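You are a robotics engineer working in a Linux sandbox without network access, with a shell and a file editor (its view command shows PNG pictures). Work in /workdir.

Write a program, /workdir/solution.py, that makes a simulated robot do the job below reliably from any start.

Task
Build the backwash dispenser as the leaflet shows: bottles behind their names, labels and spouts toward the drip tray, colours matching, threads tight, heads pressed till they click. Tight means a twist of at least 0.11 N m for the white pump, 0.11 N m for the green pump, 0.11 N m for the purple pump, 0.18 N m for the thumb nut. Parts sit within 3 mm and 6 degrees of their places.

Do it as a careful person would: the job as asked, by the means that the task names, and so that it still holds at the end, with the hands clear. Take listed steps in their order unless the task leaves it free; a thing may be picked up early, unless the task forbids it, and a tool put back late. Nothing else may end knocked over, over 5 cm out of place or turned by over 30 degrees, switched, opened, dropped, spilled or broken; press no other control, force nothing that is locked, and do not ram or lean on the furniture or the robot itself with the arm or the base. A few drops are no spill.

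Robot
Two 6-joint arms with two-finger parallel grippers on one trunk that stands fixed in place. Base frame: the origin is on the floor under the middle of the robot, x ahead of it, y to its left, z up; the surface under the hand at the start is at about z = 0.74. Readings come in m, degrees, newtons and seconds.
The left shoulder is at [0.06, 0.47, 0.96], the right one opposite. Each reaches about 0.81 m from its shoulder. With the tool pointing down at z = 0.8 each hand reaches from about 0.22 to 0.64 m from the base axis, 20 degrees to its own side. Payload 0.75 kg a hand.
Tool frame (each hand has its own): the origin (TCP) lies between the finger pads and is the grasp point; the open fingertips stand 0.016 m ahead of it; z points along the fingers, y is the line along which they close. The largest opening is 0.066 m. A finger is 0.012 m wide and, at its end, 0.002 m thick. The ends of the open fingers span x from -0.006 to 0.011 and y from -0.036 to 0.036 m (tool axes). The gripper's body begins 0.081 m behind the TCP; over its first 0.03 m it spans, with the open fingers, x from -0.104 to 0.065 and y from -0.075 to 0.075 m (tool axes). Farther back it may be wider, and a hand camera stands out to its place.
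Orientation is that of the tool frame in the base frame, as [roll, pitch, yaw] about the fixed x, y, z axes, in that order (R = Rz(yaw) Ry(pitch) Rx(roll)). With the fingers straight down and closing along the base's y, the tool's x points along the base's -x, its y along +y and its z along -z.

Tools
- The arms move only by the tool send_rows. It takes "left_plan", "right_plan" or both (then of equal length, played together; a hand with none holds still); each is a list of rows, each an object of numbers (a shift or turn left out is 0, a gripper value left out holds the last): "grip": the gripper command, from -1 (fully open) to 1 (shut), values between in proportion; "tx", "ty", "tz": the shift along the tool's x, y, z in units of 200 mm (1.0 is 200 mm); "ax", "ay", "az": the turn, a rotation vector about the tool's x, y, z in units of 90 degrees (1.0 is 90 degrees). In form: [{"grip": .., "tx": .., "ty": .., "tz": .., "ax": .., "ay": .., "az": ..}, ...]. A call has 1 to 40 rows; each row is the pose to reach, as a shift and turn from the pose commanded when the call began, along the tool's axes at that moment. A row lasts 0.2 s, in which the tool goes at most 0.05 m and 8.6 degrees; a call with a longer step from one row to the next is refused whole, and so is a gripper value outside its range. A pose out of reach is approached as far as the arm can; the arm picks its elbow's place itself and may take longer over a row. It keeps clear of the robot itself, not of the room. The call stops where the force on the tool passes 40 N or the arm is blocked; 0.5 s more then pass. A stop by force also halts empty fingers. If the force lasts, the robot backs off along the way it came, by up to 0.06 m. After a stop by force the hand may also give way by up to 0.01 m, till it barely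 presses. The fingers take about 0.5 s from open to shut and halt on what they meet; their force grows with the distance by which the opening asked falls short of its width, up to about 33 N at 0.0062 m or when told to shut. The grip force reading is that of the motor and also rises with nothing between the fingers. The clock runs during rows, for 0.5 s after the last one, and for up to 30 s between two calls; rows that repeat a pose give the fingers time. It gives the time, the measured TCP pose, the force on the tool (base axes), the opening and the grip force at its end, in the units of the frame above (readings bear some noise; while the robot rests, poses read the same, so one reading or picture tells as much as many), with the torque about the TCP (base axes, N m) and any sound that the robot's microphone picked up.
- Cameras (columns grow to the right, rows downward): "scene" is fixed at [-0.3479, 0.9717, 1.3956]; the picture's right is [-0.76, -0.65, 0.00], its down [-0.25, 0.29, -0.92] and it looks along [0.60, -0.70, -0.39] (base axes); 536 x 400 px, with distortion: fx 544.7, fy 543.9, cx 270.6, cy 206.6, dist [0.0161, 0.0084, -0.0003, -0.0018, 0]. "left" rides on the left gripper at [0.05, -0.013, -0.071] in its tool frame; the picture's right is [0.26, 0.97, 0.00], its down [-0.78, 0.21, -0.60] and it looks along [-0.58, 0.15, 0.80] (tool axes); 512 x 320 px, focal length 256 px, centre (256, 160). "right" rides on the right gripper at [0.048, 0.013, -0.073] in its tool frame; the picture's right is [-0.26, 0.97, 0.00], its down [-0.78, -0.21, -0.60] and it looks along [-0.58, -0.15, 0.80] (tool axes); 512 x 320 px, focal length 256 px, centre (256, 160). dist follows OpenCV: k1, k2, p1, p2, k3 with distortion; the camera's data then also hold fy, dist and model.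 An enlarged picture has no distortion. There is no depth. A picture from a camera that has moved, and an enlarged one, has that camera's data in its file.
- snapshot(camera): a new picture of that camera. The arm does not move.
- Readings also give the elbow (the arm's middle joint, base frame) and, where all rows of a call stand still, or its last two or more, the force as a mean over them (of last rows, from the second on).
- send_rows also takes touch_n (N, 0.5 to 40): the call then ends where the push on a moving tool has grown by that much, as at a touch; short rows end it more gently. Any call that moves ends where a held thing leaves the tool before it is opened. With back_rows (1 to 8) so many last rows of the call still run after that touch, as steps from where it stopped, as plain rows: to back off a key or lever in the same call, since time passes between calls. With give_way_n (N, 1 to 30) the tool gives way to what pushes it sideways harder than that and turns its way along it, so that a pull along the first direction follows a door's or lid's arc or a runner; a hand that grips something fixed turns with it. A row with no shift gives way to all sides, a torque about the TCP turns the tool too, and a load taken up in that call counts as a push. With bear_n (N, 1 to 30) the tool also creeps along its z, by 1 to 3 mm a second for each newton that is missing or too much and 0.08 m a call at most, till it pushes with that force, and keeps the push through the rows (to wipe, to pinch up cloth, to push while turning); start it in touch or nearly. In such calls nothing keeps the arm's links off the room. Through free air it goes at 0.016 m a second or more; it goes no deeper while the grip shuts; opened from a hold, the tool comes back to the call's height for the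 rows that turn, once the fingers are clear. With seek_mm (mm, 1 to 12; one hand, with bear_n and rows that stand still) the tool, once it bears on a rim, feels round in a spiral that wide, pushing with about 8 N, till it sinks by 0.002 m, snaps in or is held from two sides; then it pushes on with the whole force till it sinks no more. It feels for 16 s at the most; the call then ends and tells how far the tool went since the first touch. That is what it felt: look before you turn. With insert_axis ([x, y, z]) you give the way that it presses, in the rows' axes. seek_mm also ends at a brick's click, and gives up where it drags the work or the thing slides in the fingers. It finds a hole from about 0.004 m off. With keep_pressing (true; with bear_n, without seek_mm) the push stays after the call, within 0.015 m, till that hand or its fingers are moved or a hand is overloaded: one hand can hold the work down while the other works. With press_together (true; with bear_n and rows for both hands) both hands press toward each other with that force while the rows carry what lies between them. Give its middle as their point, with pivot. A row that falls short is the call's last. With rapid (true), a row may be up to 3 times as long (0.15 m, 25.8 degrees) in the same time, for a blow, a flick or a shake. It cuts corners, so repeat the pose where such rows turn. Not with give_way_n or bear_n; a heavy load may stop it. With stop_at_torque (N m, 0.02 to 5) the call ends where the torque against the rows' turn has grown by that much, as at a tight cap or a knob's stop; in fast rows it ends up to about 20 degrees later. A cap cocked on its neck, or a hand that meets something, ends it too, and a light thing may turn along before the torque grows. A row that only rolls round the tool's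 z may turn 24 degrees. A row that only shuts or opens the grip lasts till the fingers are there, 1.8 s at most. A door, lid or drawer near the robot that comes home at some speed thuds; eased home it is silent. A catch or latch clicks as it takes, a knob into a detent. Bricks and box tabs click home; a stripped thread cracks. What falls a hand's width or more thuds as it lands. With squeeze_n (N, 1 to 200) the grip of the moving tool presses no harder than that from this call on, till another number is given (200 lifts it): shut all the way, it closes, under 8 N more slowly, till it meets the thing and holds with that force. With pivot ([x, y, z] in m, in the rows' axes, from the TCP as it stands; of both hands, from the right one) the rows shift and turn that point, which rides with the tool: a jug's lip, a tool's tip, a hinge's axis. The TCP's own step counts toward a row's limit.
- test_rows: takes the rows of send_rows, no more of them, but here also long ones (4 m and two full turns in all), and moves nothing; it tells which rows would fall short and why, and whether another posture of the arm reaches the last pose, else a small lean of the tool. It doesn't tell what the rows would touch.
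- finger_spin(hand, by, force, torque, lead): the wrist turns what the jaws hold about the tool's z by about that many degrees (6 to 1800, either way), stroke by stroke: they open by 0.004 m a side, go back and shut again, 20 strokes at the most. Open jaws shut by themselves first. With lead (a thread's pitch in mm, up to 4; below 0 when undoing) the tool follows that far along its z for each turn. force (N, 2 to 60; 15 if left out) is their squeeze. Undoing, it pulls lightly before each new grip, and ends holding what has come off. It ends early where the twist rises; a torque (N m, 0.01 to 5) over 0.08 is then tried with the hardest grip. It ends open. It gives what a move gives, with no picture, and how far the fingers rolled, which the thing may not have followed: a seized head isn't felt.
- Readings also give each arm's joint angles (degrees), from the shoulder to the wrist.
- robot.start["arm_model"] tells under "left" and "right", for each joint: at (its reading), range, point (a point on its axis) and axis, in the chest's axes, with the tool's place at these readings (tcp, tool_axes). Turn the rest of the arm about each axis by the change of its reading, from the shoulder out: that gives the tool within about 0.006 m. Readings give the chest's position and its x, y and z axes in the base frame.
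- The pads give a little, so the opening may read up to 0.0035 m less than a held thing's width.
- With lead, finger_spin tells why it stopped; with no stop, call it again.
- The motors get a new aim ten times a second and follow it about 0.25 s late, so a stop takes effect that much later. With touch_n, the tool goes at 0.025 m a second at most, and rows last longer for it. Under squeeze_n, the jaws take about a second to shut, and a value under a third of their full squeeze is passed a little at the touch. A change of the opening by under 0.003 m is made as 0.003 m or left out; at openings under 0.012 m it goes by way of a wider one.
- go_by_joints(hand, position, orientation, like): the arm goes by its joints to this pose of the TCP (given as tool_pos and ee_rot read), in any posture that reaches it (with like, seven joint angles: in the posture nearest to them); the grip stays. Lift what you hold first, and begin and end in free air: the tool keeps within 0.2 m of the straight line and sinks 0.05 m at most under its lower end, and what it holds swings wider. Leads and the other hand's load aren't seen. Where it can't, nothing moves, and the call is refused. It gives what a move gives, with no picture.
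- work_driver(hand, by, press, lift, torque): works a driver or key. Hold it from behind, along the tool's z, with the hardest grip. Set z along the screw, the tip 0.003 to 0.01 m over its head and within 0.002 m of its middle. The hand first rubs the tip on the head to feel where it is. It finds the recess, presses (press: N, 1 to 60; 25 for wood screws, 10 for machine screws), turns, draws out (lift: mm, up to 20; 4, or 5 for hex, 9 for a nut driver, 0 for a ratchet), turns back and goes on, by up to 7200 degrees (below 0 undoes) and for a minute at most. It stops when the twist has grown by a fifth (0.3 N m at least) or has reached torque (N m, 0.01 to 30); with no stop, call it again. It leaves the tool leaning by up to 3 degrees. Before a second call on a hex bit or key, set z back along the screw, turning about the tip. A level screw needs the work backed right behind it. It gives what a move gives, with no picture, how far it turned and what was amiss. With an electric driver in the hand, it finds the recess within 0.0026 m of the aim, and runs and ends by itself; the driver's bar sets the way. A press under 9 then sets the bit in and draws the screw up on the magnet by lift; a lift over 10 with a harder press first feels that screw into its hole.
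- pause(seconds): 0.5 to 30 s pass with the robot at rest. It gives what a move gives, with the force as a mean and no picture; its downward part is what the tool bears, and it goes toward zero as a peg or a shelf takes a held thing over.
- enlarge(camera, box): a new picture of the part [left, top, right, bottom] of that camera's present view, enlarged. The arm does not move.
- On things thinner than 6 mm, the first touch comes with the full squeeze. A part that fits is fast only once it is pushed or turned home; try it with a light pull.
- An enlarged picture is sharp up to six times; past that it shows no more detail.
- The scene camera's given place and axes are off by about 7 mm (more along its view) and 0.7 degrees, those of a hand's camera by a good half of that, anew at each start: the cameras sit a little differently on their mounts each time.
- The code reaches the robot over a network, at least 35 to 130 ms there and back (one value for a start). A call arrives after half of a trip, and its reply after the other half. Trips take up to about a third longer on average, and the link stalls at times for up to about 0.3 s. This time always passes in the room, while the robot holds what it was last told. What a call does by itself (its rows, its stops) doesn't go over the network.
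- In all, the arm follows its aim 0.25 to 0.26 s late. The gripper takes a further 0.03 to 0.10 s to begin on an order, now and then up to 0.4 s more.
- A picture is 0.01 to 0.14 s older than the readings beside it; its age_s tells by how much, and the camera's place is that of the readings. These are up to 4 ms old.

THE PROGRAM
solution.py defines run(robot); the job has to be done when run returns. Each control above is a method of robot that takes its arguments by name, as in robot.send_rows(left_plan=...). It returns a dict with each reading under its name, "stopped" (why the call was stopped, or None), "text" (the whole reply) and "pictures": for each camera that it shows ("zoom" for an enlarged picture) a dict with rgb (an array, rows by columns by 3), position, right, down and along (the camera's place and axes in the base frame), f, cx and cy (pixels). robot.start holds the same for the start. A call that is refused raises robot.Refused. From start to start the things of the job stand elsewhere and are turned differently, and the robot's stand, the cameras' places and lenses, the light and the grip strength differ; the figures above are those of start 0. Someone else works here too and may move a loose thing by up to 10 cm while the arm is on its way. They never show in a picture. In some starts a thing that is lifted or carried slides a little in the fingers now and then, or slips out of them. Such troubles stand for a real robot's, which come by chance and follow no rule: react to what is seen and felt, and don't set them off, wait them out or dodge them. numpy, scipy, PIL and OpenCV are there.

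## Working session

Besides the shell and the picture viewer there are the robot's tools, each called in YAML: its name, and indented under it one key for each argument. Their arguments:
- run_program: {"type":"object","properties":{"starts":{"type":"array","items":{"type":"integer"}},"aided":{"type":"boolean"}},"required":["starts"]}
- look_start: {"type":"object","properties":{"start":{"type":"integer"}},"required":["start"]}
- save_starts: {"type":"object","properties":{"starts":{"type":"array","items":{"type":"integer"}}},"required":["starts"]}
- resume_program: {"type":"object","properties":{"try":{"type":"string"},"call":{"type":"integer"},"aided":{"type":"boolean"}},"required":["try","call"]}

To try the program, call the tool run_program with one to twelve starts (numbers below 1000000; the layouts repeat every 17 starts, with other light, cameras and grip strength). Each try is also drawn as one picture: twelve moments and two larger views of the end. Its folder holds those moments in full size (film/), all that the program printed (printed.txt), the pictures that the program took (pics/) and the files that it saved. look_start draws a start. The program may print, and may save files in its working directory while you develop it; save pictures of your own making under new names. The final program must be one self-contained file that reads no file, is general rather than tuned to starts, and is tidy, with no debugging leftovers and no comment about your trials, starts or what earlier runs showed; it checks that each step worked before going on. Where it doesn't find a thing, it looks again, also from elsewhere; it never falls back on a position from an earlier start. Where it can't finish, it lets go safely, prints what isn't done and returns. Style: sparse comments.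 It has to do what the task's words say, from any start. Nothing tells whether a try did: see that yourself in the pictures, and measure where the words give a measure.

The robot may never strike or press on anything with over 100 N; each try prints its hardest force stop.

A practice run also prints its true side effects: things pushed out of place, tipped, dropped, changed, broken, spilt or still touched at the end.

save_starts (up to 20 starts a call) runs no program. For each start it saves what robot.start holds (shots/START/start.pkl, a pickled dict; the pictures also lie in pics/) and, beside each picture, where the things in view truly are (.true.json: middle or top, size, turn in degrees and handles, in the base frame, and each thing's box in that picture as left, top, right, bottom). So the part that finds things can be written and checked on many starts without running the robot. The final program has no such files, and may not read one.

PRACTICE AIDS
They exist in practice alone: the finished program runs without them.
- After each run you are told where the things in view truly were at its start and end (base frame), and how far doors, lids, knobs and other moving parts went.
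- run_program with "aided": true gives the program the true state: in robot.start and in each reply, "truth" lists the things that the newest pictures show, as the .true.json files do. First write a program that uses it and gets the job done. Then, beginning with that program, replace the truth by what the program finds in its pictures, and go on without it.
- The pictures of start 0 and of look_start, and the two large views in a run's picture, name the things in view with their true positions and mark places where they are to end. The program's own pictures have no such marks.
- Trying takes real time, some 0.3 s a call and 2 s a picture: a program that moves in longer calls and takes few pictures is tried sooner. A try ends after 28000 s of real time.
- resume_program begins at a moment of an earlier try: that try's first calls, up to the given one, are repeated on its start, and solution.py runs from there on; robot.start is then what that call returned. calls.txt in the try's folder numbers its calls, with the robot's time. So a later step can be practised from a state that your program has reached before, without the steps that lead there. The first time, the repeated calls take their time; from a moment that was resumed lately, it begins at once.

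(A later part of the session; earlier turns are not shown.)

```bash
cd /workdir && cat src/d_fit.py && cat tools/replay.py
```

```text
# ---------------------------------------------------------------- fitting shapes to pictures

TONE = np.log(np.arange(256, dtype=np.float32) + 30)


class Picture:
    def __init__(self, data, camera):
        self.rgb = np.array(data['rgb'], np.uint8)
        self.f, self.centre = data['f'], np.array([data['cx'], data['cy']]) - 0.5
        self.size = np.array(self.rgb.shape[1::-1])
        self.camera = camera
        self.tone = cv2.GaussianBlur(TONE[self.rgb], (0, 0), 0.8)
        self.maps, self.tints = {}, None

    def hues(self):
        """Red and blue against green, and green itself, as logarithms."""
        L = np.log(cv2.GaussianBlur(self.rgb.astype(np.float32), (0, 0), 1) + 10)
        return np.dstack([L[..., ::2] - L[..., 1:2], L[..., 1]])

    def classify(self, cast):
        """Sorts the pixels by how their colour differs from that of the table."""
        table = np.r_[cast, np.percentile(self.hues[..., 2], 85)]
        bare = (norm(self.hues[..., :2] - cast) < 0.03) & (self.hues[..., 2] > table[2] - 0.6)
        if bare.sum() > 4000:
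            table = np.median(self.hues[bare], axis=0)
        self.shades = self.hues - table
        r, b, light = np.moveaxis(self.shades, 2, 0)
        grey = (b - r > 0.09) & (b < 0.3) & (r > -0.17) & (b > 0.03)
        self.tints = (WHITE * (grey & (light > -0.3)) | DARK * (grey & (light < -0.15)) | GREEN * ((r < -0.15) & (b < 0.04))
                      | PURPLE * ((b > 0.27) & (r > -0.02)) | BRASS * ((b < -0.35) & (r < 0.27) & (light > -0.9))
                      | WOOD * ((abs(b + 0.26) < 0.15) & (abs(r - 0.15) < 0.08) & (light > -0.8))
                      | AMBER * ((r > np.where(light < -0.6, 0.08, 0.22)) & (b < 0.08) & (b > -1.2 * r - 0.03))
                      | BARE * ((np.hypot(r, b) < 0.045) & (light > -0.7))).astype(np.uint8)

    def at(self, image, X):
        u = np.clip(np.round(self.project(X)), 0, self.size - 1).astype(int)
        return image[u[..., 1], u[..., 0]]

    def shows(self, X, others):
        return self.inside(self.project(X), 4) & ~hidden(self.camera.p, X, others)

    def local(self, X):
        return apply(inv(self.camera.T), X)

    def project(self, X):
        c = self.local(X)
        return c[..., :2] / np.maximum(c[..., 2:], 1e-3) * self.f + self.centre

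    def inside(self, u, margin=2):
        return ((u >= margin) & (u <= self.size - 1 - margin)).all(-1)

    def rays(self, u):
        d = (np.asarray(u, float) - self.centre) / self.f
        return np.concatenate([d, np.ones_like(d[..., :1])], -1) @ self.camera.T[:3, :3].T

    def lift(self, u, z):
        """The points at height z that are seen at the pixels u."""
        d, eye = self.rays(u), self.camera.p
        return eye + d * (z - eye[2]) / np.minimum(d[..., 2:], -1e-3)


def sample(image, u):
    u = u.astype(np.float32)
    return cv2.remap(image, u[..., 0], u[..., 1], cv2.INTER_LINEAR, borderMode=cv2.BORDER_REPLICATE)


def hidden(eye, X, bodies, own=None, grow=0.7 * MM):
    out = np.zeros(len(X), bool)
    length = norm(X - eye)
    d = (X - eye) / length[:, None]
    for body in bodies:
        c = body.middle - eye
        near = ~out & (norm(d * np.clip(d @ c, 0, length)[:, None] - c) < body.shape.radius + grow)
        if near.any() and not (body.eye and norm(body.eye.p - eye) < 0.02):
            W = inv(body.T)
            joined = own is not None and (body is own or body is own.parent)
            out[near] = body.shape.hides(apply(W, eye), apply(W, X[near]), -0.35 * MM if joined else grow)
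    return out


def outline(pic, body, others=(), spacing=5.0, margin=3):
    """The visible edge samples of a body: points, picture normals, polarity, weight, curve."""
    E, T = body.shape.edges, body.T
    K = inv(pic.camera.T) @ T
    c = apply(K, E[:, :3])
    z = np.maximum(c[:, 2:], 1e-3)
    t = E[:, 3:6] @ K[:3, :3].T
    step = (t[:, :2] - c[:, :2] / z * t[:, 2:]) / z * pic.f * MM
    stride = 2 ** np.clip(np.round(np.log2(spacing / (norm(step) + 1e-6))), 0, 5)
    keep = (c[:, 2] > 0.02) & (E[:, 12] % stride == 0)
    E, stride, step = E[keep], stride[keep], step[keep]
    view = unit(inv(K)[:3, 3] - E[:, :3])
    side = unit(np.cross(E[:, 3:6], view))
    facing = (side * unit(E[:, 6:9])).sum(1)
    loose = norm(E[:, 6:9]) == 0
    side *= np.where(loose, np.sign(E[:, 9]), np.sign(facing))[:, None]
    local = E[:, :3] + side * np.abs(E[:, 9:10])
    X = apply(T, local)
    u = pic.project(X)
    n = unit(step[:, ::-1] * (1, -1))
    n *= np.sign(((pic.project(apply(T, local + side * 1e-4)) - u) * n).sum(1))[:, None]
    corner = norm(E[:, 6:9]) > 1.2
    contour = ~corner | (np.abs(facing) > 0.7)
    keep = pic.inside(u, margin) & (contour | (E[:, 9] == 0)) & (np.abs((view * E[:, 3:6]).sum(1)) < 0.96)
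    probe = apply(T, local + unit(E[:, 6:9]) * 0.42 * np.abs(E[:, 9:10]))
    keep[keep] = ~hidden(pic.camera.p, probe[keep], [body], body)
    keep[keep] = ~hidden(pic.camera.p, X[keep], [b for b in others if b is not body], body)
    weight = E[:, 11] * np.where(contour, 1, 0.5) * np.minimum(stride, 8) / 8
    return local[keep], n[keep], (E[:, 10] * contour)[keep], weight[keep], E[keep, 13].astype(int)


def balanced(weight, n):
    """Weights under which the short ends of a long thing count nearly as much as its sides."""
    M = np.linalg.inv((n.T * weight) @ n / weight.sum() + 0.07 * np.eye(2))
    even = weight * ((n @ M) * n).sum(1)
    return even * weight.sum() / even.sum()


def edge_peaks(pic, u, n, pol, reach):
    """Offsets and strengths of the picture's edges along each normal."""
    k = np.arange(-reach - 2, reach + 3)
    line = u[:, None] + n[:, None] * k[:, None]
    along = (n[:, ::-1] * (1.5, -1.5))[:, None]
    tone = sum(sample(pic.tone, line + s * along) for s in (-1, 0, 1)) / 3
    g = (tone[:, 2:] - tone[:, :-2]) / 2
    m = np.sqrt((g * g).mean(2))
    a, b, c = m[:, :-2], m[:, 1:-1], m[:, 2:]
    peak = (b > a) & (b >= c) & (g[:, 1:-1].sum(2) * pol[:, None] >= 0) & pic.inside(line[:, 2:-2], 1)
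    offset = k[2:-2] + np.clip(0.5 * (a - c) / np.minimum(a - 2 * b + c, -1e-9), -0.5, 0.5)
    strength = peak * b * b / (b * b + 0.014 ** 2) * (0.6 + 0.4 * b / (b + 0.05))
    best = np.argsort(-strength * np.exp(-0.5 * (offset / reach) ** 2), axis=1)[:, :6]
    return np.take_along_axis(offset, best, 1), np.take_along_axis(strength, best, 1)


class Track:
    """The edges of one body in one picture, with the picture's edges near them."""

    def __init__(self, pic, body, others, reach):
        self.pic, self.body = pic, body
        self.local, self.n, pol, self.weight, self.curve = outline(pic, body, others)
        if len(self.local):
            X = apply(body.T, self.local)
            self.u = pic.project(X)
            self.scale = pic.f * MM / pic.local(X)[:, 2]
            pixels = int(np.clip(reach * np.median(self.scale), 4, 70))
            self.offset, self.strength = edge_peaks(pic, self.u, self.n, pol, pixels)

    def match(self, blur):
        X = apply(self.body.T, self.local)
        miss = self.offset - ((self.pic.project(X) - self.u) * self.n).sum(1)[:, None]
        sigma = np.hypot(blur * self.scale, 0.6)
        w = self.strength * np.exp(-0.5 * (miss / sigma[:, None]) ** 2)
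        total = w.sum(1) + 1e-9
        return X, (w * miss).sum(1) / total, total / (total + 0.15), sigma, w.max(1)

    def equations(self, nodes, blur):
        """The normal equations, allowing for each edge being drawn a little off as a whole."""
        X, miss, trust, sigma, _ = self.match(blur)
        c = self.pic.local(X)
        g = np.c_[self.n, -(self.n * c[:, :2]).sum(1) / c[:, 2]] * self.pic.f / c[:, 2:]
        g = g @ self.pic.camera.T[:3, :3].T
        J = np.zeros((len(X), 6 * len(nodes)))
        for i, node in enumerate(nodes):
            sign = (node in self.body.chain()) - (node in self.pic.camera.chain())
            if sign:
                J[:, 6 * i:6 * i + 6] = sign * np.c_[g, np.cross(X - node.p, g)] @ reframe(node.T)
        A, w = np.c_[J, miss], 0.4 * trust * self.weight / sigma ** 2 * max(1, blur / 0.4) ** 2
        starts = np.unique(self.curve, return_index=True)[1]
        sums = np.add.reduceat(A * w[:, None], starts)
        slack = np.add.reduceat(w, starts) + 1 / np.hypot(0.15 * self.scale[starts], 0.2) ** 2
        N = (A.T * w) @ A - (sums.T / slack) @ sums
        return N[:-1, :-1], N[:-1, -1]


class Fit:
    """Moves the free nodes (node: prior covariance) till the bodies' edges meet those in the pictures."""

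    def __init__(self, pics, bodies, free, others=(), reach=4.0, priors=None, pairs=None):
        self.nodes = list(free)
        priors = {**{node: node.rel for node in free}, **(priors or {})}
        others = list(dict.fromkeys([*bodies, *others]))
        P = np.zeros((6 * len(free),) * 2)
        for i, node in enumerate(free):
            P[6 * i:6 * i + 6, 6 * i:6 * i + 6] = np.linalg.inv(free[node])
        self.H = P
        for span, blurs in ((reach, np.geomspace(reach / 2, 0.4, 7)), (1.5, (0.4, 0.3, 0.2, 0.2, 0.2))):
            tracks = [Track(pic, body, others, span) for pic, body in pairs or itertools.product(pics, bodies)]
            self.tracks = [t for t in tracks if len(t.local)]
            for blur in blurs if free else ():
                H = P
                b = P @ np.concatenate([twist(inv(node.rel) @ priors[node]) for node in free])
                for track in self.tracks:
                    dH, db = track.equations(self.nodes, blur)
                    H, b = H + dH, b + db
                for node, d in zip(free, np.linalg.solve(H, b).reshape(-1, 6)):
                    node.rel = node.rel @ untwist(d)
                self.H = H
        self.seen, self.found = {}, {}
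        for track in self.tracks:
            hit = np.minimum(track.match(0.35)[4] / 0.4, 1)
            self.seen[track.body] = self.seen.get(track.body, 0) + track.weight.sum()
            self.found[track.body] = self.found.get(track.body, 0) + balanced(track.weight, track.n) @ hit

    def score(self, body):
        """The share of the body's visible edges that the pictures bear out."""
        return self.found.get(body, 0) / (self.seen.get(body, 0) + 1.0)

    def cov(self, node):
        i = 6 * self.nodes.index(node)
        return np.linalg.inv(self.H)[i:i + 6, i:i + 6]


def edge_maps(pic, level):
    """How strongly each place of the reduced picture shows an edge: 16 signed, then 8 unsigned directions."""
    if level not in pic.maps:
        tone = pic.tone
        if level > 1:
            tone = cv2.resize(tone, None, fx=1 / level, fy=1 / level, interpolation=cv2.INTER_AREA)
        g = (cv2.Sobel(tone, cv2.CV_32F, 1, 0) + 1j * cv2.Sobel(tone, cv2.CV_32F, 0, 1)) / 8
        g = np.take_along_axis(g, np.abs(g).argmax(2)[..., None], 2)[..., 0]
        m = np.abs(g) + 1e-9
        strength = m * m / (m * m + 0.025 ** 2) * (0.6 + 0.4 * m / (m + 0.08))
        maps = [strength * np.maximum((g * np.exp(-1j * np.pi * k / 8)).real / m, 0) ** 8 for k in range(16)]
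        maps += [np.maximum(maps[k], maps[k + 8]) for k in range(8)]
        cross = cv2.getStructuringElement(cv2.MORPH_CROSS, (3, 3))
        pic.maps[level] = np.array([cv2.GaussianBlur(cv2.dilate(m.astype(np.float32), cross), (0, 0), 0.7)
                                    for m in maps])
    return pic.maps[level]


def level_for(pic, X, grain):
    """How far to reduce the picture for a pixel to span some mm at X."""
    return 2 ** int(np.clip(np.round(np.log2(grain * pic.f * MM / max(pic.local(X)[2], 0.03) / 1.5)), 0, 4))


def layers(n, pol):
    k = np.round(np.arctan2(n[:, 1], n[:, 0]) * 8 / np.pi).astype(int)
    return np.where(pol == 0, 16 + k % 8, (k + 8 * (pol < 0)) % 16)


def distinct(found, shape, apart, keep):
    best, ends = [], np.array([shape.lo, shape.hi])
    for score, T in sorted(found, key=lambda f: -f[0]):
        if len(best) < keep and all(norm(apply(T, ends) - apply(B, ends)).max() > apart * MM for _, B in best):
            best.append((score, T))
    return best


def sweep(pics, body, poses, shifts, others, keep=4, grain=1.2):
    """Tries each pose with each shift against the edges in several pictures; gives the best."""
    home, found = body.rel, []
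    for body.T in poses:
        total, mass = np.zeros(len(shifts)), 1.0
        for pic in pics:
            level = level_for(pic, body.middle, grain)
            local, n, pol, weight, _ = outline(pic, body, others, 4.0 * level, -8 * level)
            if len(local) > 5:
                maps, u = edge_maps(pic, level), pic.project(apply(body.T, local) + shifts[:, None])
                x, y = np.clip((u + 0.5) // level, 0, np.array(maps.shape[:0:-1]) - 1).astype(int).transpose(2, 0, 1)
                total += np.where(pic.inside(u), maps[layers(n, pol), y, x], 0.4) @ balanced(weight, n)
                mass += weight.sum()
        found += [(total[k] / mass, shift(*shifts[k]) @ body.T) for k in np.argsort(-total)[:12]]
    body.rel = home
    return [T for _, T in distinct(found, body.shape, 3 * grain, keep)]


def search(pic, body, poses, reach, others=(), grain=2.0, keep=4, on_table=True):
    """Slides the body's outline, in each pose, over the picture; gives the best poses with their scores."""
    home, found, middle = body.rel, [], apply(poses[0], body.shape.middle)
    level = level_for(pic, middle, grain)
    R = int(reach * MM * pic.f / max(pic.local(middle)[2], 0.03) / level) + 1
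    maps, painted = edge_maps(pic, level), pic.tints is not None and len(body.tints)
    if painted:
        tints, layer = np.unique(body.tints, return_inverse=True)
        maps = np.r_[maps, [cv2.resize(np.float32(pic.tints & t > 0), maps.shape[:0:-1], interpolation=cv2.INTER_AREA)
                            for t in tints]]
    maps = np.pad(maps, ((0, 0), (2 * R + 2,) * 2, (2 * R + 2,) * 2), constant_values=0.25)
    for T in poses:
        body.T = T
        local, n, pol, weight, _ = outline(pic, body, others, 4.0 * level, -R * level)
        if len(local) < 6:
            continue
        k, weight = layers(n, pol), balanced(weight, n)
        if painted:
            on = pic.inside(pic.project(apply(T, body.shape.spots)), -R * level)
            local, k = np.r_[local, body.shape.spots[on]], np.r_[k, 24 + layer[on]]
            weight = np.r_[weight, np.full(on.sum(), 0.4 * weight.sum() / len(on))]
        u = np.round((pic.project(apply(T, local)) + 0.5) / level - 0.5).astype(int) + R + 2
        total = np.zeros((2 * R + 1,) * 2, np.float32)
        for (x, y), j, w in zip(u, k, weight):
            total += np.float32(w) * maps[j, y:y + 2 * R + 1, x:x + 2 * R + 1]
        total /= weight.sum() + 1.0
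        tops = np.argwhere(total >= ndimage.maximum_filter(total, 5))
        for y, x in tops[np.argsort(-total[tuple(tops.T)])[:keep]]:
            to = pic.project(body.middle) + (np.array([x, y]) - R) * level
            if on_table:
                to = pic.lift(to, body.middle[2])
            else:
                to = pic.camera.p + pic.rays(to) * pic.local(body.middle)[2]
            found.append((total[y, x], shift(*to - body.middle) @ T))
    body.rel = home
    return distinct(found, body.shape, 3 * grain, keep)
"""exec: replays logged sight() calls"""
import sys,re; sys.path.insert(0,'/workdir/tools')
from common import *; load(*'abcdefghijkl'); exec(open('/workdir/tools/data.py').read())
def sights(dirs):
    for d in dirs:
        kind=None
        for l in open(d+'/out.txt'):
            m=re.match(r'\[(\d+)\] (sight|plan ==== (?:white |green |purple )?(\w+))',l)
            if m and m[3]: kind=m[3]
            elif m: yield d,int(m[1]),kind
W0=Job(FakeRobot(0))
def set_arm(w,p):
    a=w.arms[p['arm']=='right']; a.q=p['q']; a.hand.rel=p['H']; a.camera.rel=p['mount']; a.gap=p['gap']; a.fingers.shape=finger_shape(round(float(a.gap)),0.8); a.trust_sight=lambda:None
    def picture(box=None):
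        pic=Picture(p,a.camera); h=pic.hues.reshape(-1,3); h=h[h[:,2]>np.percentile(h[:,2],60)]; pic.classify(np.median(h[:,:2],axis=0)); return pic
    a.picture=picture; a.held=None; return a
def set_things(w,p):
    w.things=[Part(k,T,c) for k,c,T in p['things']]; w.stand,w.leaflet=w.things[:2]; w.parts=[b for b in w.things[2:] if b.kind!='rest']; w.bench=w.stand.T; w.names.parent=w.stand
    nuts=w.all('nut')
    if len(nuts)==2 and nuts[0].p[1]<nuts[1].p[1]: w.parts.remove(nuts[0]); w.parts.append(nuts[0])
    for b in w.parts:
        if b.kind=='bottle' and b.colour: b.shape=SHAPES['labelled']
        if b.kind in RISE and norm(b.p-w.place(b)[:3,3])<.012: b.attach(w.stand)
def stage_sight(d,n,kind):
    w=W0; z=glob.glob(d+'/p%05dz.pkl'%n); k=n-len(z); own,obs=read(d+'/p%05dw.pkl'%k),read(d+'/p%05dw.pkl'%(k-1))
    arm,other=set_arm(w,own),set_arm(w,obs); set_things(w,own); Z=[read(f) for f in z]
    other.enlarge=lambda *a:[Picture(p,other.camera) for p in Z]
    if own['held']:
        part=w.things[own['held']]; w.hold(arm,part)
    else: part=min(w.all(kind),key=lambda b:norm(b.middle-apply(arm.hand.T,(0,0,.06))))
    if part.kind=='nut' and norm((part.p-w.place(part)[:3,3])[:2])>.1: b=w.all('nut')[0]; w.parts.remove(b); w.parts.append(b)
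    goal=min(w.goals(part),key=lambda T:norm(rvec(inv(T)@part.T)))
    truth=[t for p in [own,obs]+Z for t in p['truth'] or []]
    return w,arm,part,w.seat(part,goal),truth
def error(w,part,truth):
    T=[t for t in truth if kind_of(t['name'])==part.kind and part.colour in (None,colour_of(t['name']))]; S=[t for t in truth if 'stand' in t['name']]
    if not T or not S: return None
    t=min(T,key=lambda t:norm(t['centre']-part.middle)); P=frame(w.stand.T,(*S[0]['centre'][:2],TABLE))@inv(w.stand.T)@part.T
    return np.r_[(apply(P,part.shape.middle)-t['centre'])/MM,tilt_of(P)-t['tilt']]
def world_at(run,start,n):
    """the world as at a wide picture"""
    d='/workdir/runs/%03d_start%d/'%(run,start); w=W0; p=read(d+'p%05dw.pkl'%n)
    S=pickle.load(open([f for f in sorted(glob.glob(d+'state*.pkl')) if int(f[-9:-4])<=max(n,int(min(glob.glob(d+"state*.pkl"))[-9:-4]))][-1],'rb'))
    for a,(_,mount,v) in zip(w.arms,S['arms']): a.errors,a.view,a.camera.rel,a.fix=v['errors'],v['view'],mount,np.zeros(6)
    arm=set_arm(w,p); set_things(w,p); vars(w).update(S['world']); o=w.other(arm); o.q=o.parking; o.hand.rel=o.pose(o.q); o.held=None; w.parked=[o]
    if p['held']: w.hold(arm,w.things[p['held']])
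    return w,arm
```

```bash
cd /workdir && cat src/k_fit.py src/l_job.py exp/trayout.py
```

```text
# ---------------------------------------------------------------- fitting parts

# How far over its seat a part meets the rim and is past it (mm), and how nearly square it has to be (degrees).
ENTRY = dict(tray=(6.3, 4.6, (0.6, 1.2, 0.4)), grid=(14, 8, (0.7, 1.5, 0.3)), bottle=(9.5, 4.5, (1, 1, 1)),
             bar=(28, 8, (0.5, 1.2, 0.2)), nut=(12, 10, (1, 1, 5)), pump=(14, 10.5, (1, 1, 5)), head=(11, 9, (1, 1, 1)))
BENEATH = dict(grid='tray', pump='bottle', head='pump')
# For threaded parts: height, width and depth of the grasp (mm), the squeeze to tighten with and the twist asked for.
THREADED = dict(nut=(12, 27, 9, 200, 0.18), pump=(12, 33.4, 8, 25, 0.11))
DRAG = 0.09     # N m that the joints' friction adds to a twist


class Fitting(Fetching):
    def off(self, part, goal=None):
        """How far the part is from a pose, else from its place, in that pose's axes, in mm and degrees."""
        offsets = [twist(inv(T) @ part.T) / margins(1, 1) for T in (self.goals(part) if goal is None else [goal])]
        return min(offsets, key=lambda d: abs(d[5]))

    def seated(self, part, height=2.0, turned=5.1):
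        return (np.abs(self.off(part)) < (2.9, 2.9, height, 4, 4, turned)).all()

    def seat(self, part, goal):
        """The part's goal as a node that rides on what the part is to sit on."""
        base = self.all(BENEATH[part.kind], part.colour)[0] if part.kind in BENEATH else self.stand
        play = (0, 0) if base is self.stand else (base.p - self.place(base)[:3, 3])[:2]
        return Node(inv(base.T) @ shift(*play) @ goal, base)

    def over(self, arm, seat, height):
        return self.carrying(arm, shift(z=height * MM) @ seat.T)

    def oversee(self, arm, part, seat):
        """Measures a part at its seat with the other camera in a new place; tells whether it showed."""
        for _ in range(2):
            self.watch(arm, np.vstack([apply(T, part.shape.corners * (1.2, 1.1, 1)) for T in (part.T, shift(z=0.02) @ seat.T)]))
            if self.sight(arm, part, seat) > 0.6:
                return True
        return False

    def dip(self, arm, pump, seat):
        """Lowers a pump's tube through the bottle's neck."""
        tip = -0.1 * EZ
        for _ in range(5):
            for _ in range(3):
                arm.settle(self.over(arm, seat, 122), margins((1.5, 1.5, 4), 2), apply(arm.load, tip), 2)
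                self.sight(arm, pump, seat)
                if norm(apply(inv(seat.T) @ pump.T, tip)[:2]) < 3 * MM:
                    break
            arm.slide(self.over(arm, seat, 96), 0.1, free=False)
            self.sight(arm, pump, seat)
            if self.off(pump, seat.T)[2] < 106 and norm(apply(inv(seat.T) @ pump.T, tip)[:2]) < 9 * MM:
                arm.slide(self.over(arm, seat, 55), 0.15)
                return self.sight(arm, pump, seat)
            arm.slide(shift(z=0.025) @ arm.hand.T, 0.15)
        raise Trouble(f'the tube of the {pump} does not go in')

    def enter(self, arm, part, seat):
        """Lowers the held part past the rim of its seat."""
        entry, inside, degrees = ENTRY[part.kind]
        scale, ends = margins((0.7, 0.7, 2), degrees), np.outer(pm(part.shape.hi[1]), EY)
        for attempt in range(6):
            arm.slide(self.over(arm, seat, entry + 9), 0.12)
            self.sight(arm, part, seat)
            H, point = self.over(arm, seat, 0), arm.load[:3, 3]
            for radius in (1.6, 2.2 + 0.3 * attempt):
                if not arm.sink(H, scale, point) and self.off(part, seat.T)[2] > (inside if part.kind in SMALL else 2):
                    arm.wiggle(H, point, 3, radius, 0.4)
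            shown = self.sight(arm, part, seat) > 0.55
            heights = apply(inv(seat.T) @ part.T, ends * (part.kind not in SMALL))[:, 2] / MM
            if shown and heights.max() < inside and norm(self.off(part, seat.T)[:2]) < 4.5:
                return
            if part.kind in ('tray', 'grid') and np.ptp(heights) > 3:
                seat.rel = seat.rel @ shift(*1.2 * MM * unit(ends[heights.argmin()]))
            arm.slide(self.over(arm, seat, entry + 16), 0.12)
            if attempt % 2:
                self.oversee(arm, part, seat)
        raise Trouble(f'the {part} does not go in')

    def lodged(self, part):
        return self.seated(part, ENTRY[part.kind][1], 45) if part.kind in SMALL else self.seated(part)

    def examine(self, part):
        """Looks afresh whether a part that is near its seat lies in it."""
        part.attach(None)
        arm, _ = self.view(part)
        goal = min(self.goals(part), key=lambda T: abs(self.off(part, T)[5]))
        part.fallen = not (self.find_stand(arm) and self.oversee(arm, part, self.seat(part, goal)) and self.lodged(part))
        part.attach(None if part.fallen else self.stand)
        return not part.fallen

    def install(self, part):
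        if part.fallen and self.depth_in_seat(part) and part in self.things and self.examine(part):
            return
        arm, goal = self.bring(part)
        seat = self.seat(part, goal)
        if not self.oversee(arm, part, seat):
            raise Trouble(f'the {part} does not show in the fingers')
        if part.kind == 'pump':
            self.dip(arm, part, seat)
        self.link.heard = ''
        self.enter(arm, part, seat)
        if part.kind in THREADED:
            H = arm.hand.T
            self.swing(arm, shift(z=-2 * MM) @ H, part.p, 0, self.arc(arm, H, part, self.space(part, arm=arm), 4)[0], free=False)
        if part.kind == 'head':
            self.press(arm, self.carrying(arm, seat.T), arm.load[:3, 3], (16, 24))
        arm.relax()
        self.withdraw(arm, self.release(arm, self.stand))
        part.fallen = False
        if not (self.sight(arm, part, seat) > 0.6 and self.lodged(part)) and not self.examine(part):
            raise Trouble(f'the {part} does not sit right')
        if part.kind == 'bottle' and part.shape is not SHAPES['labelled']:
            self.check_label(part)

    def check_label(self, bottle):
        """Looks at the front of a fitted bottle whose label has been placed only by ruling out the other faces."""
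        bottle.faces = {0, 1, 2, 3}
        self.seek_label(bottle)
        if 0 not in bottle.faces or not self.seated(bottle):
            bottle.attach(None)
            raise Trouble(f'the label of the {bottle} is not toward the tray')
        bottle.faces = {0}

    def clicked(self):
        return 'snap' in self.link.heard or 'click' in self.link.heard

    def press(self, arm, H, point, forces):
        for force in forces:
            if not self.clicked():
                arm.wiggle(H, point, force, rows=5)

    def push_home(self, head):
        """Presses a head that has not clicked yet with the shut fingers."""
        if not self.clicked():
            arm, G, arc = self.wrench(self.all('pump', head.colour)[0])
            H = shift(*head.p) @ pinch((0, 0, 23), turn(EZ, -arc / 2) @ frame(G), 16)
            self.reach_for(arm, head, H, 0)
            arm.settle(H, margins(1.5, 3), tries=2)
            self.press(arm, H, (PAD * MM, 0, 16 * MM), (22, 30, 38))
            arm.slide(shift(z=0.03) @ H)
            arm.grip(WIDEST)
            self.find_hand(arm, {head: spread((0.5, 0.5, 5), 1)}, 9)
        if not self.clicked():
            raise Trouble(f'the {head} does not click')

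    def aim(self, head):
        """Turns a head that is home till its spout points to the tray."""
        for _ in range(3):
            if abs(self.off(head)[5]) < 2.5:
                return
            move = Planner(self.arms, head, self.space(head)).direct(head.T, self.goals(head), 0)
            if not move:
                break
            arm, seat = move.arm, self.seat(head, move.goal)
            self.reach_for(arm, head, head.T @ move.grasp, move.gap)
            arm.settle(head.T @ move.grasp, margins(1.2, 1.5), tries=4)
            arm.grip(0, 15)
            self.oversee(arm, head, seat)
            for _ in range(3):
                if abs(self.off(head)[5]) > 1:
                    self.swing(arm, arm.hand.T, head.p, 0, -self.off(head)[5], 0.25, free=False)
                    self.sight(arm, head, seat)
            arm.grip(move.gap, rows=2)
            self.withdraw(arm, head)
            self.sight(arm, head, seat)
        if abs(self.off(head)[5]) > 5:
            raise Trouble(f'the spout of the {head} points aside')

    def arc(self, arm, H, part, space, limit):
        """How far the hand can go round the part from H, clockwise and the other way."""
        turns = np.arange(-75, 76, 5)
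        poses = [about(part.p, turn(EZ, a)) @ H for a in turns]
        Q = arm.joints(poses)
        ends = []
        for step in (-1, 1):
            k = len(turns) // 2
            while (0 <= k + step < len(turns) and strain(Q[k + step]) < limit and np.abs(Q[k + step] - Q[k]).max() < 15
                   and space.hand_room(arm, poses[k + step], int(THREADED[part.kind][1] + LET_GO)) > 2.5):
                k += step
            ends.append(turns[k])
        return ends

    def swing(self, arm, H, axis, start, end, speed=1.0, **options):
        turns = np.linspace(start, end, int(abs(end - start) / 4) + 2)[1:]
        return arm.follow(arm.joints([about(axis, turn(EZ, a)) @ H for a in turns]), speed, **options)

    def wrench(self, part):
        """The arm, the grasp and the length of the best stroke for turning the part."""
        z, _, depth = THREADED[part.kind][:3]
        space, best = self.space(part, *self.all('head', part.colour)), (0, None, None, 0)
        for arm, lean, aside in itertools.product(self.arms, range(0, 76, 5), (-30, 0, 30)):
            G = pinch((0, 0, z), pointing(heading(part.p - arm.shoulder) + aside, lean), depth)
            H = shift(*self.place(part)[:3, 3]) @ G
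            for limit in (1.5, 3, 5) if strain(arm.joints(H)) < 4 else ():
                lo, hi = self.arc(arm, H, part, space, limit)
                merit = (hi - lo) ** 0.5 / (1 + (lean / 80) ** 2 + limit / 12)
                best = max(best, (merit, arm, turn(EZ, hi) @ G, hi - lo), key=lambda b: b[0])
        if best[3] < 15:
            raise Trouble(f'there is no room to turn the {part}')
        return best[1:]

    def screw(self, part):
        """Runs the part down its thread with a light grip, then tightens it with a firm one."""
        arm, G, arc = self.wrench(part)
        _, width, _, squeeze, torque = THREADED[part.kind]
        gap, turned, twists = int(width + LET_GO), 0, [0, 0]

        def stroke(squeeze, length, speed, **options):
            self.find_hand(arm, {part: spread((0.2, 0.2, 1), 0.01)})
            H = shift(*part.p) @ G
            if not arm.settle(H, margins(1.5, 2), tries=2):
                arm.sink(H, margins(1.5, 2), (0, 0, 0), patience=2)
            arm.grip(0, squeeze)
            if abs(arm.gap - width) > 4:
                raise Trouble(f'the fingers miss the {part}')
            stopped = self.swing(arm, shift(z=-MM) @ H, part.p, 0, -min(length, arc), speed, free=False, **options)
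            went, felt = yaw_of(arm.hand.T @ inv(H)), arm.torque[2] - DRAG
            arm.grip(gap)
            self.swing(arm, H, part.p, went, 0)
            return 'torque' in (stopped or ''), felt
        self.reach_for(arm, part, shift(*part.p) @ G, gap)
        while sorted(twists)[-2] < torque and len(twists) < 14 and turned < 4000:
            turned += arc
            if stroke(10, arc, 1, stop_at_torque=0.08)[0]:
                # A stop would jolt the part backward, so firm strokes run on till the fingers slide.
                # The twist felt at their end depends on where the knurl then is.
                for length in (25, 25, 11, 18, 32):
                    if sorted(twists)[-2] < torque:
                        twists.append(stroke(squeeze, length, 0.25)[1])
        self.withdraw(arm, part)
        if max(twists) < torque / 2:
            raise Trouble(f'the {part} does not get tight')
        if max(twists) < torque:
            print(f'Not done: the fingers slide on the {part} at {max(twists):.2f} N m.')
        if not self.seated(part, 1.5):
            self.oversee(arm, part, self.seat(part, self.place(part)))
        if not self.seated(part):
            raise Trouble(f'the {part} is tight but not down')


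# ---------------------------------------------------------------- the job

MOST_TOW = 0.04, 12       # how far the stand may be drawn and turned


def dispenser_shape(s):
    s.box(pm(26, ROW), pm(144), (0, 170))


class Job(Fitting):
    def __init__(self, robot):
        super().__init__(robot)
        self.fitted = []

    def post_grasp(self, arm, step):
        post = apply(self.stand.T, (ROW * MM, arm.side * POST * MM, 0.05))
        here, there, best = self.space(), self.space(*self.assembly()), (np.inf, None)
        for aside, lean in itertools.product(range(-40, 41, 10), range(45, 81, 5)):
            H = shift(*post) @ pinch((0, 0, 0), pointing(heading(post - arm.shoulder) + aside, lean), 6)
            cost = here.way_out(arm, H, 28)[0] + there.way_out(arm, shift(*step) @ H, 28)[0] + abs(aside) / 100
            best = min(best, (cost, H), key=lambda b: b[0])
        return best[1]

    def best_stand(self, effort):
        """The pose near its first one in which the stand makes for the least effort."""
        home, best = self.stand.T, (effort(), None)
        for share, turned in itertools.product((0.5, 1), (0, -0.5, 0.5, -1, 1)):
            self.stand.T = shift(-share * MOST_TOW[0]) @ self.bench @ turn(EZ, share * turned * MOST_TOW[1])
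            hit = [b for b in self.things if b not in self.assembly() and overlap(b, self.stand) > -6]
            cost = 2 + share + abs(turned) + len(hit)
            if cost < best[0] and self.stand.p[0] < home[0, 3] and all(b.kind in SMALL for b in hit):
                best = min(best, (cost + effort(), self.stand.T), key=lambda b: b[0])
        self.stand.T = home
        return best[1]

    def tow(self, effort):
        """Draws the stand a few centimetres nearer, post by post, if that spares much effort."""
        goal = Node(self.best_stand(effort), None, self.stand.shape)
        if goal.rel is None:
            return
        for part in self.loose():
            if overlap(part, goal) > -6:
                self.set_aside(part, [goal])
        self.draw_stand(goal)

    def draw_stand(self, goal):
        for arm in self.arms * 2:
            post, pivot = [np.array([ROW, side * POST, 0]) * MM for side in (arm.side, -arm.side)]
            step = apply(goal.T, post) - apply(self.stand.T, post)
            H = self.post_grasp(arm, step) if step[0] < -0.012 else None
            if H is not None:
                self.reach_for(arm, None, H, 28)
                arm.settle(H, margins(1.5, 2), tries=3)
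                arm.grip(0)
                if arm.gap > 8:
                    start, post, pivot = arm.hand.p, *apply(self.stand.T, [post, pivot])
                    self.haul(arm, shift(*step[:2]) @ arm.hand.T)
                    went = (arm.hand.p - start) * (1, 1, 0)
                    self.stand.T = shift(*went) @ about(post, align(post - pivot, post + went - pivot)) @ self.stand.T
                arm.grip(28, rows=2)
                self.withdraw(arm, None)
                self.watch(arm, apply(self.stand.T, self.stand.shape.corners))

    def clear_stand(self):
        """Moves what lies on the stand or would be shut in behind the dispenser."""
        dispenser = Node(np.eye(4), self.stand, built(dispenser_shape))
        self.regain()
        for part in self.loose():
            def effort(*extra):
                return self.access(part, self.loose(), extra)[0]
            if part.kind in SMALL and effort() > 12:
                self.tow(effort)
            if part.kind in SMALL and (overlap(part, self.stand) > -3 or effort(dispenser) > effort() + 2):
                self.set_aside(part, [dispenser])

    def stretch(self):
        """How awkward the bar and the pumps will be to fit."""
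        move = self.plan(*self.all('bar'))
        far = [min(norm((self.place(pump)[:3, 3] - arm.shoulder)[:2]) for arm in self.arms) for pump in self.all('pump')]
        return (move.cost if move else 50) + max(max(far) - 0.69, 0) / 0.007

    def return_holder(self):
        while self.holder_trail:
            holder, = self.all('holder')
            self.inspect(holder)
            self.drag(holder, self.holder_trail[-1])
            self.holder_trail.pop()

    def free_hand(self, arm):
        """After a trouble: puts back what the hand still holds, and backs off."""
        part = arm.held
        if part and part.kind != 'holder' and arm.empty:
            self.release(arm).fallen = True
            for bottle in self.all('bottle') if part.kind not in SMALL else ():
                bottle.fallen |= bottle in self.fitted and norm((bottle.p - part.middle)[:2]) < part.shape.radius + 0.06
            if self.depth_in_seat(part):
                part.T = shift(z=(self.place(part) - part.T)[2, 3] + 6 * MM * (part.kind in SMALL)) @ part.T
            else:
                self.lose(part)
        elif part and part.kind != 'holder':
            self.attempt(self.lift, arm, self.depth_in_seat(part) + 0.005)
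            return self.lay_down(arm, *arm.origin)
        elif part:
            self.rough.add(self.release(arm))
        elif arm.gap < WIDEST - 3:
            arm.grip(arm.gap + LET_GO, rows=2)
        if arm.gap < WIDEST - 3 or self.space().hand_room(arm, arm.hand.T, WIDEST) < 10:
            self.withdraw(arm, part)

    def make_room(self, part, done):
        room = footprint(done, done.T) + footprint(done, self.place(done))
        if part in self.things and max(overlap(part, b) for b in room) > -8:
            self.set_aside(part, room)

    def refit(self, part):
        """Puts back what a mishap with this part has moved out of its seat."""
        for done in self.fitted:
            if done.fallen and done.parent and not self.examine(done):
                self.make_room(part, done)
                self.recheck(done)
        for done in self.fitted:
            if not done.parent:
                self.regain()
                self.make_room(part, done)
                self.install(done)

    def fit(self, part):
        self.refit(part)
        try:
            self.install(part)
        except Trouble:
            if part.kind == 'grid' and not any(arm.held and arm.empty for arm in self.arms):
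                self.all('tray')[0].fallen = True       # it may have caught on the grid
            raise
        self.fitted.append(part)

    def attempt(self, step, *arguments):
        try:
            step(*arguments)
            return True
        except Exception as trouble:
            print(f'Trouble: {trouble}.')
            return False

    def persist(self, step, *arguments):
        """Does a step, and does it again after a trouble; tells whether it got done."""
        for _ in range(7):
            if self.attempt(step, *arguments):
                return True
            if not all(any(self.attempt(self.free_hand, arm) for _ in range(3)) for arm in self.arms):
                break
        return False

    def agenda(self):
        """The steps in the leaflet's order."""
        yield 'finding the parts', self.explore
        yield 'clearing the stand', self.clear_stand
        for kind in RISE:
            parts = sorted(self.all(kind), key=lambda b: b.colour != 'green' if kind in SMALL else norm(b.p - self.stand.p))
            for part in parts:
                yield f'fitting the {part}', self.fit, part
                if kind == 'pump':
                    yield f'tightening the {part}', self.screw, part
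                if kind == 'head':
                    yield f'pressing the {part} home', self.push_home, part
                    yield f'aiming the {part}', self.aim, part
            if kind == 'bottle':
                yield 'drawing the stand within reach', self.tow, self.stretch
            for part in parts if kind == 'nut' else ():
                yield 'tightening a nut', self.screw, part
        for head in self.all('head'):
            yield f'checking the {head}', self.review, head

    def review(self, head):
        """Looks once more at a head, which the work on its neighbours may have moved."""
        if not self.examine(head):
            raise Trouble(f'the {head} is off its place')
        self.aim(head)

    def rest(self):
        for arm in self.arms:
            self.go(arm, arm.parking)

    def build(self):
        for name, *step in self.agenda():
            if not self.persist(*step):
                print(f'Not done: {name}, and the steps after it.')
                break
        if not self.persist(self.return_holder):
            print('Not done: putting the holder back.')
        self.persist(self.rest)


def run(robot):
    cv2.setNumThreads(1)
    Job(robot).build()
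# practice only: faults round the tray and grid; mode = start % 4
D.most = 9; MODE = START() % 4
_agenda = Job.agenda
def agenda(w):
    for step in _agenda(w):
        if 'bottle' in step[0]: return
        if 'tray' in step[0] and MODE in (0, 3): step = step[0], w.misplace, step[2]
        yield step
Job.agenda = agenda
def misplace(w, tray):
    arm, goal = w.bring(tray); rng = np.random.default_rng(START())
    for _ in range(200):
        T = w.place(tray) @ flat(rng.uniform(-.07, -.01), rng.uniform(-.03, .03), 0.03, 0) @ inv(w.place(tray)) @ goal @ turn(EZ, rng.uniform(-70, 70))
        q = arm.joints(w.carrying(arm, T))
        if strain(q) < 4 and w.space(arm=arm).travel_room(arm, q, 60).min() > 10: break
    w.go(arm, q); log('PRINT MISPLACE', ps(tray.T), ps(goal)); w.withdraw(arm, w.release(arm, w.stand)); tray.T = goal; w.fitted.append(tray)
Job.misplace = misplace
_lodged = Job.lodged; D.lies = dict(grid=2 * (MODE in (1, 2)), tray=0)
def lodged(w, part):
    if D.lies.get(part.kind):
        D.lies[part.kind] -= 1
        if part.kind == 'grid' and MODE == 2: D.lies['tray'] = 1
        return False
    return _lodged(w, part)
Job.lodged = lodged
```

```bash
cd /workdir && cat src/i_hands.py; grep -n "def tray\|def stand\|def grid\|tray" src/c_models.py
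```

```text
# ---------------------------------------------------------------- picking up and putting down

IN_GRIP = spread((2.5, 0.7, 2.5), (2, 5, 2))


def merit(score, fit, part, start):
    """Ranks fits by the edges that they explain, less a little for moving the part."""
    moved = norm(apply(part.T, part.shape.corners) - apply(start, part.shape.corners)).max()
    return (score - 0.5 - 0.3 * np.sqrt(moved)) * np.sqrt(fit.seen.get(part, 0))


class Handling(World):
    def track(self, arm, part, reach):
        """Measures a part that lies close before the hand."""
        wide, others, home, hand, found = arm.picture(), self.bodies(part), part.T, arm.hand.rel, []
        level = [T for _, T in search(wide, part, [home], reach, others, 1.2, 2)]
        for T in [home] + level + sweep([wide], part, [home], lattice(reach, reach, 6), others, 3):
            sag = shift(z=(home - T)[2, 3])
            part.T, arm.hand.rel = sag @ T, sag @ hand
            for span in (4, 2):
                fit = Fit([wide], [part], {part: looseness(part), arm.hand: spread((1, 1, 2.5), 0.25)}, others, span,
                          {arm.hand: hand})
            X = apply(part.T, part.shape.spots)
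            score = fit.score(part) - np.mean((wide.at(wide.tints, X) == BARE) & wide.shows(X, others))
            found.append((merit(score, fit, part, home), score, part.T, arm.hand.rel))
            arm.hand.rel = hand
        _, score, *best = max(found, key=lambda f: f[0])
        self.note = score, fit.seen.get(part, 0), twist(inv(home) @ best[0]), twist(inv(hand) @ best[1])
        part.T, arm.hand.rel = best if score > 0.55 else (home, hand)
        arm.trust_sight()
        return score > 0.55

    def way_out(self, arm, part, T, gap):
        """The shift that takes the hand from T to free air, or else to where it is least cramped."""
        end = self.space(part).way_out(arm, T, gap)[1]
        if end is not None:
            return end[:3, 3] - T[:3, 3]
        inward = unit((arm.shoulder - T[:3, 3]) * (1, 1, 0))
        return self.space(arm=arm).roomiest(arm, T, gap, 20, [
            length * unit(up * EZ + back * inward - T[:3, 2])
            for length, up, back in itertools.product((0.05, 0.035, 0.02), (0, 1, 5), (0, 0.5, 1.5, 4))])

    def take(self, part, move):
        """Closes the hand on the part; tells whether the part was there."""
        arm = move.arm
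        back = self.way_out(arm, part, part.T @ move.grasp, move.gap)
        self.go(arm, arm.joints(shift(*back) @ part.T @ move.grasp))
        if not self.track(arm, part, 12):
            return False
        arm.slide(shift(*0.45 * back) @ part.T @ move.grasp, gap=move.gap, rest=1)
        if self.track(arm, part, 4):
            arm.slide(part.T @ move.grasp, 0.15)
            arm.settle(part.T @ move.grasp, margins(1.5, 2), tries=3)
            arm.grip(0)
            if abs(arm.gap + 1 - move.width) < 3.5:
                aside = apply(inv(arm.hand.T) @ part.T @ move.grasp, (PAD * MM, 0, 8 * MM))[1]
                part.T = shift(*-aside * arm.hand.T[:3, 1]) @ part.T
                self.hold(arm, part)
                return True
            arm.grip(move.gap)
        arm.slide(shift(*back) @ part.T @ move.grasp)
        arm.grip(WIDEST)
        return False

    def hold(self, arm, part):
        arm.pinch.rel = shift(PAD * MM, 0, 8 * MM)
        part.attach(arm.pinch)
        arm.held, arm.width = part, arm.gap
        arm.origin = None if part.fallen else part.T, inv(arm.load)

    def lift(self, arm, height):
        """Raises the part; a bottle that lay on its side swings down in the fingers meanwhile."""
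        for step in 5 * [0.026] if arm.held.kind == 'bottle' and tilt_of(arm.held.T) > 45 else [height]:
            slants = [(0, 0), *itertools.product(() if self.depth_in_seat(arm.held) else (0.3, 0.7), range(0, 360, 45))]
            shifts = [step * apply(turn(EZ, way), (slant, 0, 1)) for slant, way in slants]
            arm.slide(shift(*self.space(arm=arm).roomiest(arm, arm.hand.T, int(arm.gap), 3, shifts)) @ arm.hand.T, 0.2)
            self.measure(arm)

    def best_fit(self, pics, part, node, cov, poses):
        """Fits the part, by moving the node, from where it is and from other poses; keeps the best and gives its score."""
        home, start, others, found = node.rel, part.T, self.bodies(part), []
        carrier = inv(start) @ node.T
        for T in [start] + poses:
            node.T = T @ carrier
            fit = Fit(pics, [part], {node: cov}, others, 3)
            score = fit.score(part) if fit.seen.get(part, 0) > min(200 * part.shape.radius, 14) else 0
            found.append((merit(score + 0.04 * (T is start), fit, part, start), score, node.rel))
        _, score, best = max(found, key=lambda f: f[0])
        self.note = fit.seen.get(part, 0), twist(inv(home) @ best), np.sqrt(np.diag(fit.cov(node)))
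        node.rel = best if score > 0.55 else home
        return score

    def measure(self, arm, pics=None):
        """Finds how the part sits in the fingers, in which it may slide and pivot."""
        pics, part, P = pics or [arm.picture()], arm.held, arm.pinch.T
        poses = [P @ turn(EY, a) @ part.rel for a in 6 * np.sinh(np.arange(-13, 14) / 5)]
        poses += [part.T @ turn(EZ, a) for a in range(-28, 29, 4) if part.kind in ('head', 'bottle')]
        shifts = apply(frame(P), lattice(12, 0, 12))
        return self.best_fit(pics, part, arm.pinch, IN_GRIP, sweep(pics, part, poses, shifts, self.bodies(part)))

    def carrying(self, arm, T):
        """The hand's pose that has its part at T."""
        return T @ inv(arm.held.T) @ arm.hand.T

    def release(self, arm, onto=None):
        part, arm.held = arm.held, None
        part.attach(onto)
        arm.grip(arm.width + 1 + LET_GO, rows=2)
        return part

    def withdraw(self, arm, part):
        arm.slide(shift(*self.way_out(arm, part, arm.hand.T, int(arm.gap))) @ arm.hand.T, 0.3)
        arm.grip(WIDEST)

    def put_down(self, arm, goal):
        H = self.carrying(arm, goal)
        H[2, 3] += max(TABLE - apply(H, arm.fingers.shape.corners)[:, 2].min(), 0)
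        arm.slide(shift(z=8 * MM) @ H)
        arm.slide(shift(z=-4 * MM) @ H, 0.08, free=False)
        part = self.release(arm)
        part.T = shift(z=goal[2, 3] - part.p[2]) @ part.T
        part.fallen = part.kind != 'pump' and bool(tilt_of(goal) > 45) or part.fallen and part.kind == 'nut'
        if tilt_of(goal) < 45:
            part.T = flat(*part.p, yaw_of(part.T))
        self.withdraw(arm, part)

    def haul(self, arm, target, via=()):
        """Slides what the hand grips along the table, leading the arm by as much as it lags."""
        lead = np.zeros(2)
        for _ in range(5):
            stopped, via = arm.slide(shift(*lead) @ target, 0.12, via, free=False), ()
            short = (target[:3, 3] - arm.hand.p)[:2]
            if stopped or norm(short) < 4 * MM:
                break
            lead = np.clip(lead + 0.9 * short, -0.04, 0.04)
        arm.relax()

    def find_hand(self, arm, loose=(), reach=5):
        """Fits the hand, and the loose nodes, to what its own camera shows of the dispenser."""
        wide, free = arm.picture(), {arm.hand: spread(3, 0.3), **dict(loose)}
        priors = {node: node.rel for node in free}
        for span in (reach, 2.5):
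            fit = Fit([wide], self.assembly(), free, self.bodies(), span, priors)
        self.note = twist(inv(priors[arm.hand]) @ arm.hand.rel)
        arm.trust_sight()
        return fit

    def reach_for(self, arm, part, H, gap):
        """Brings the empty hand to a part of the dispenser."""
        back = self.way_out(arm, part, H, gap)
        self.go(arm, arm.joints(shift(*back) @ H))
        self.find_hand(arm, reach=9)
        arm.slide(shift(*0.45 * back) @ H, gap=gap, rest=1)
        self.find_hand(arm)
        arm.slide(H, 0.15)

    def find_stand(self, arm):
        """Fits the hand to the dispenser from afar; where the joints disagree by much, the stand has moved."""
        wide, hand, best = arm.picture(), arm.hand.rel, (0, arm.hand.rel)
        for reach, turns in ((5, 0), (12, 1), (30, 4), (110, 12)):
            poses = [self.stand.T @ turn(EZ, 2 * k) for k in range(-turns, turns + 1)]
            for _, T in search(wide, self.stand, poses, reach, self.bodies(self.stand), 2 + reach / 40, 1 + (reach > 5)):
                arm.hand.rel = self.stand.T @ inv(T) @ hand
                for span in (6, 3):
                    fit = Fit([wide], self.assembly(), {arm.hand: spread(4, 0.6)}, self.bodies(), span)
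                best = max(best, (fit.score(self.stand), arm.hand.rel), key=lambda b: b[0])
                arm.hand.rel = hand
            if best[0] > 0.75:
                break
        moved = hand @ inv(best[1]) @ self.stand.T
        self.note = best[0], twist(inv(self.stand.T) @ moved)
        if best[0] < 0.6:
            return False
        arm.hand.rel = best[1]
        ends = np.array([(0, y * MM, 0) for y in pm(POST)])
        if norm((apply(moved, ends) - apply(self.stand.T, ends))[:, :2]).max() > 6 * MM:
            self.stand.T = flat(*moved[:2, 3], TABLE, yaw_of(moved))
            arm.hand.rel = self.stand.T @ inv(moved) @ hand
        arm.trust_sight()
        return True

    def watch(self, arm, X):
        """Brings the other arm's camera to where it shows the points X and the stand."""
        other, middle, been = self.other(arm), X.mean(0), [self.other(arm).camera.p]
        S = apply(self.stand.T @ shift(z=2 * MM), self.stand.shape.edges[::40, :3])
        weights = np.r_[np.full(len(X), 1 / len(X)), np.full(len(S), 0.7 / len(S))]

        def aside(Q, C):
            d = C[:, :3, 3] - middle
            new = np.all([norm(C[:, :3, 3] - p) > 0.08 for p in been], axis=0)
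            return new * (d[:, 1] * other.side > 0.1) * np.clip(1.6 - unit(d)[:, 2], 0, 1)
        self.parked = []
        for _ in range(3):
            self.travel(other, self.vantage(other, np.r_[X, S], weights, [middle, (middle + self.stand.p) / 2],
                                            (0.3, 0.36, 0.45), self.things + [arm.fingers, arm.body], 0.33, aside)[1])
            if self.find_stand(other):
                return
            been.append(other.camera.p)
        raise Trouble('the stand is not where it was')

    def sight(self, arm, part, seat):
        """Fits both hands, a part and what it is to sit on to both cameras' pictures."""
        other, fixed = self.other(arm), [b for b in self.assembly() if b is not part]
        X = np.r_[apply(part.T, part.shape.corners), apply(seat.T, part.shape.corners * (1.3, 1.1, 0.1))]
        wide = other.picture()
        pics = [arm.picture(), wide] + other.enlarge(wide, X, 5)
        free = {arm.hand: spread(2, 0.3), other.hand: spread(1.5, 0.3)}
        if seat.parent is not self.stand:
            free[seat.parent] = spread((0.5, 0.5, 0.05), 0.02)
        priors = {node: node.rel for node in free}
        Fit(pics, fixed, free, self.bodies(), 6)
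        if arm.held:
            free[arm.pinch] = IN_GRIP
            self.measure(arm, pics)
        else:
            free[part] = spread(2, (2, 2, 0.01 if part.kind in ROUND else 2))
            turned = [seat.T @ turn(EZ, a) for a in (range(-30, 31, 3) if part.kind == 'head' else [0])]
            poses = sweep(pics, part, [part.T] + turned, lattice(6, 9, 6), self.bodies(part))
            self.best_fit(pics, part, part, free[part], [seat.T] + poses)
        fit = Fit(pics, fixed + [part], free, self.bodies(), 2, priors)
        for each in self.arms:
            each.trust_sight()
        return fit.score(part)
16:def stand_shape(s):
54:def tray_shape(s):
65:def grid_shape(s):
171:SHAPES = dict(stand=built(stand_shape), tray=built(tray_shape), grid=built(grid_shape), bar=built(bar_shape),
```

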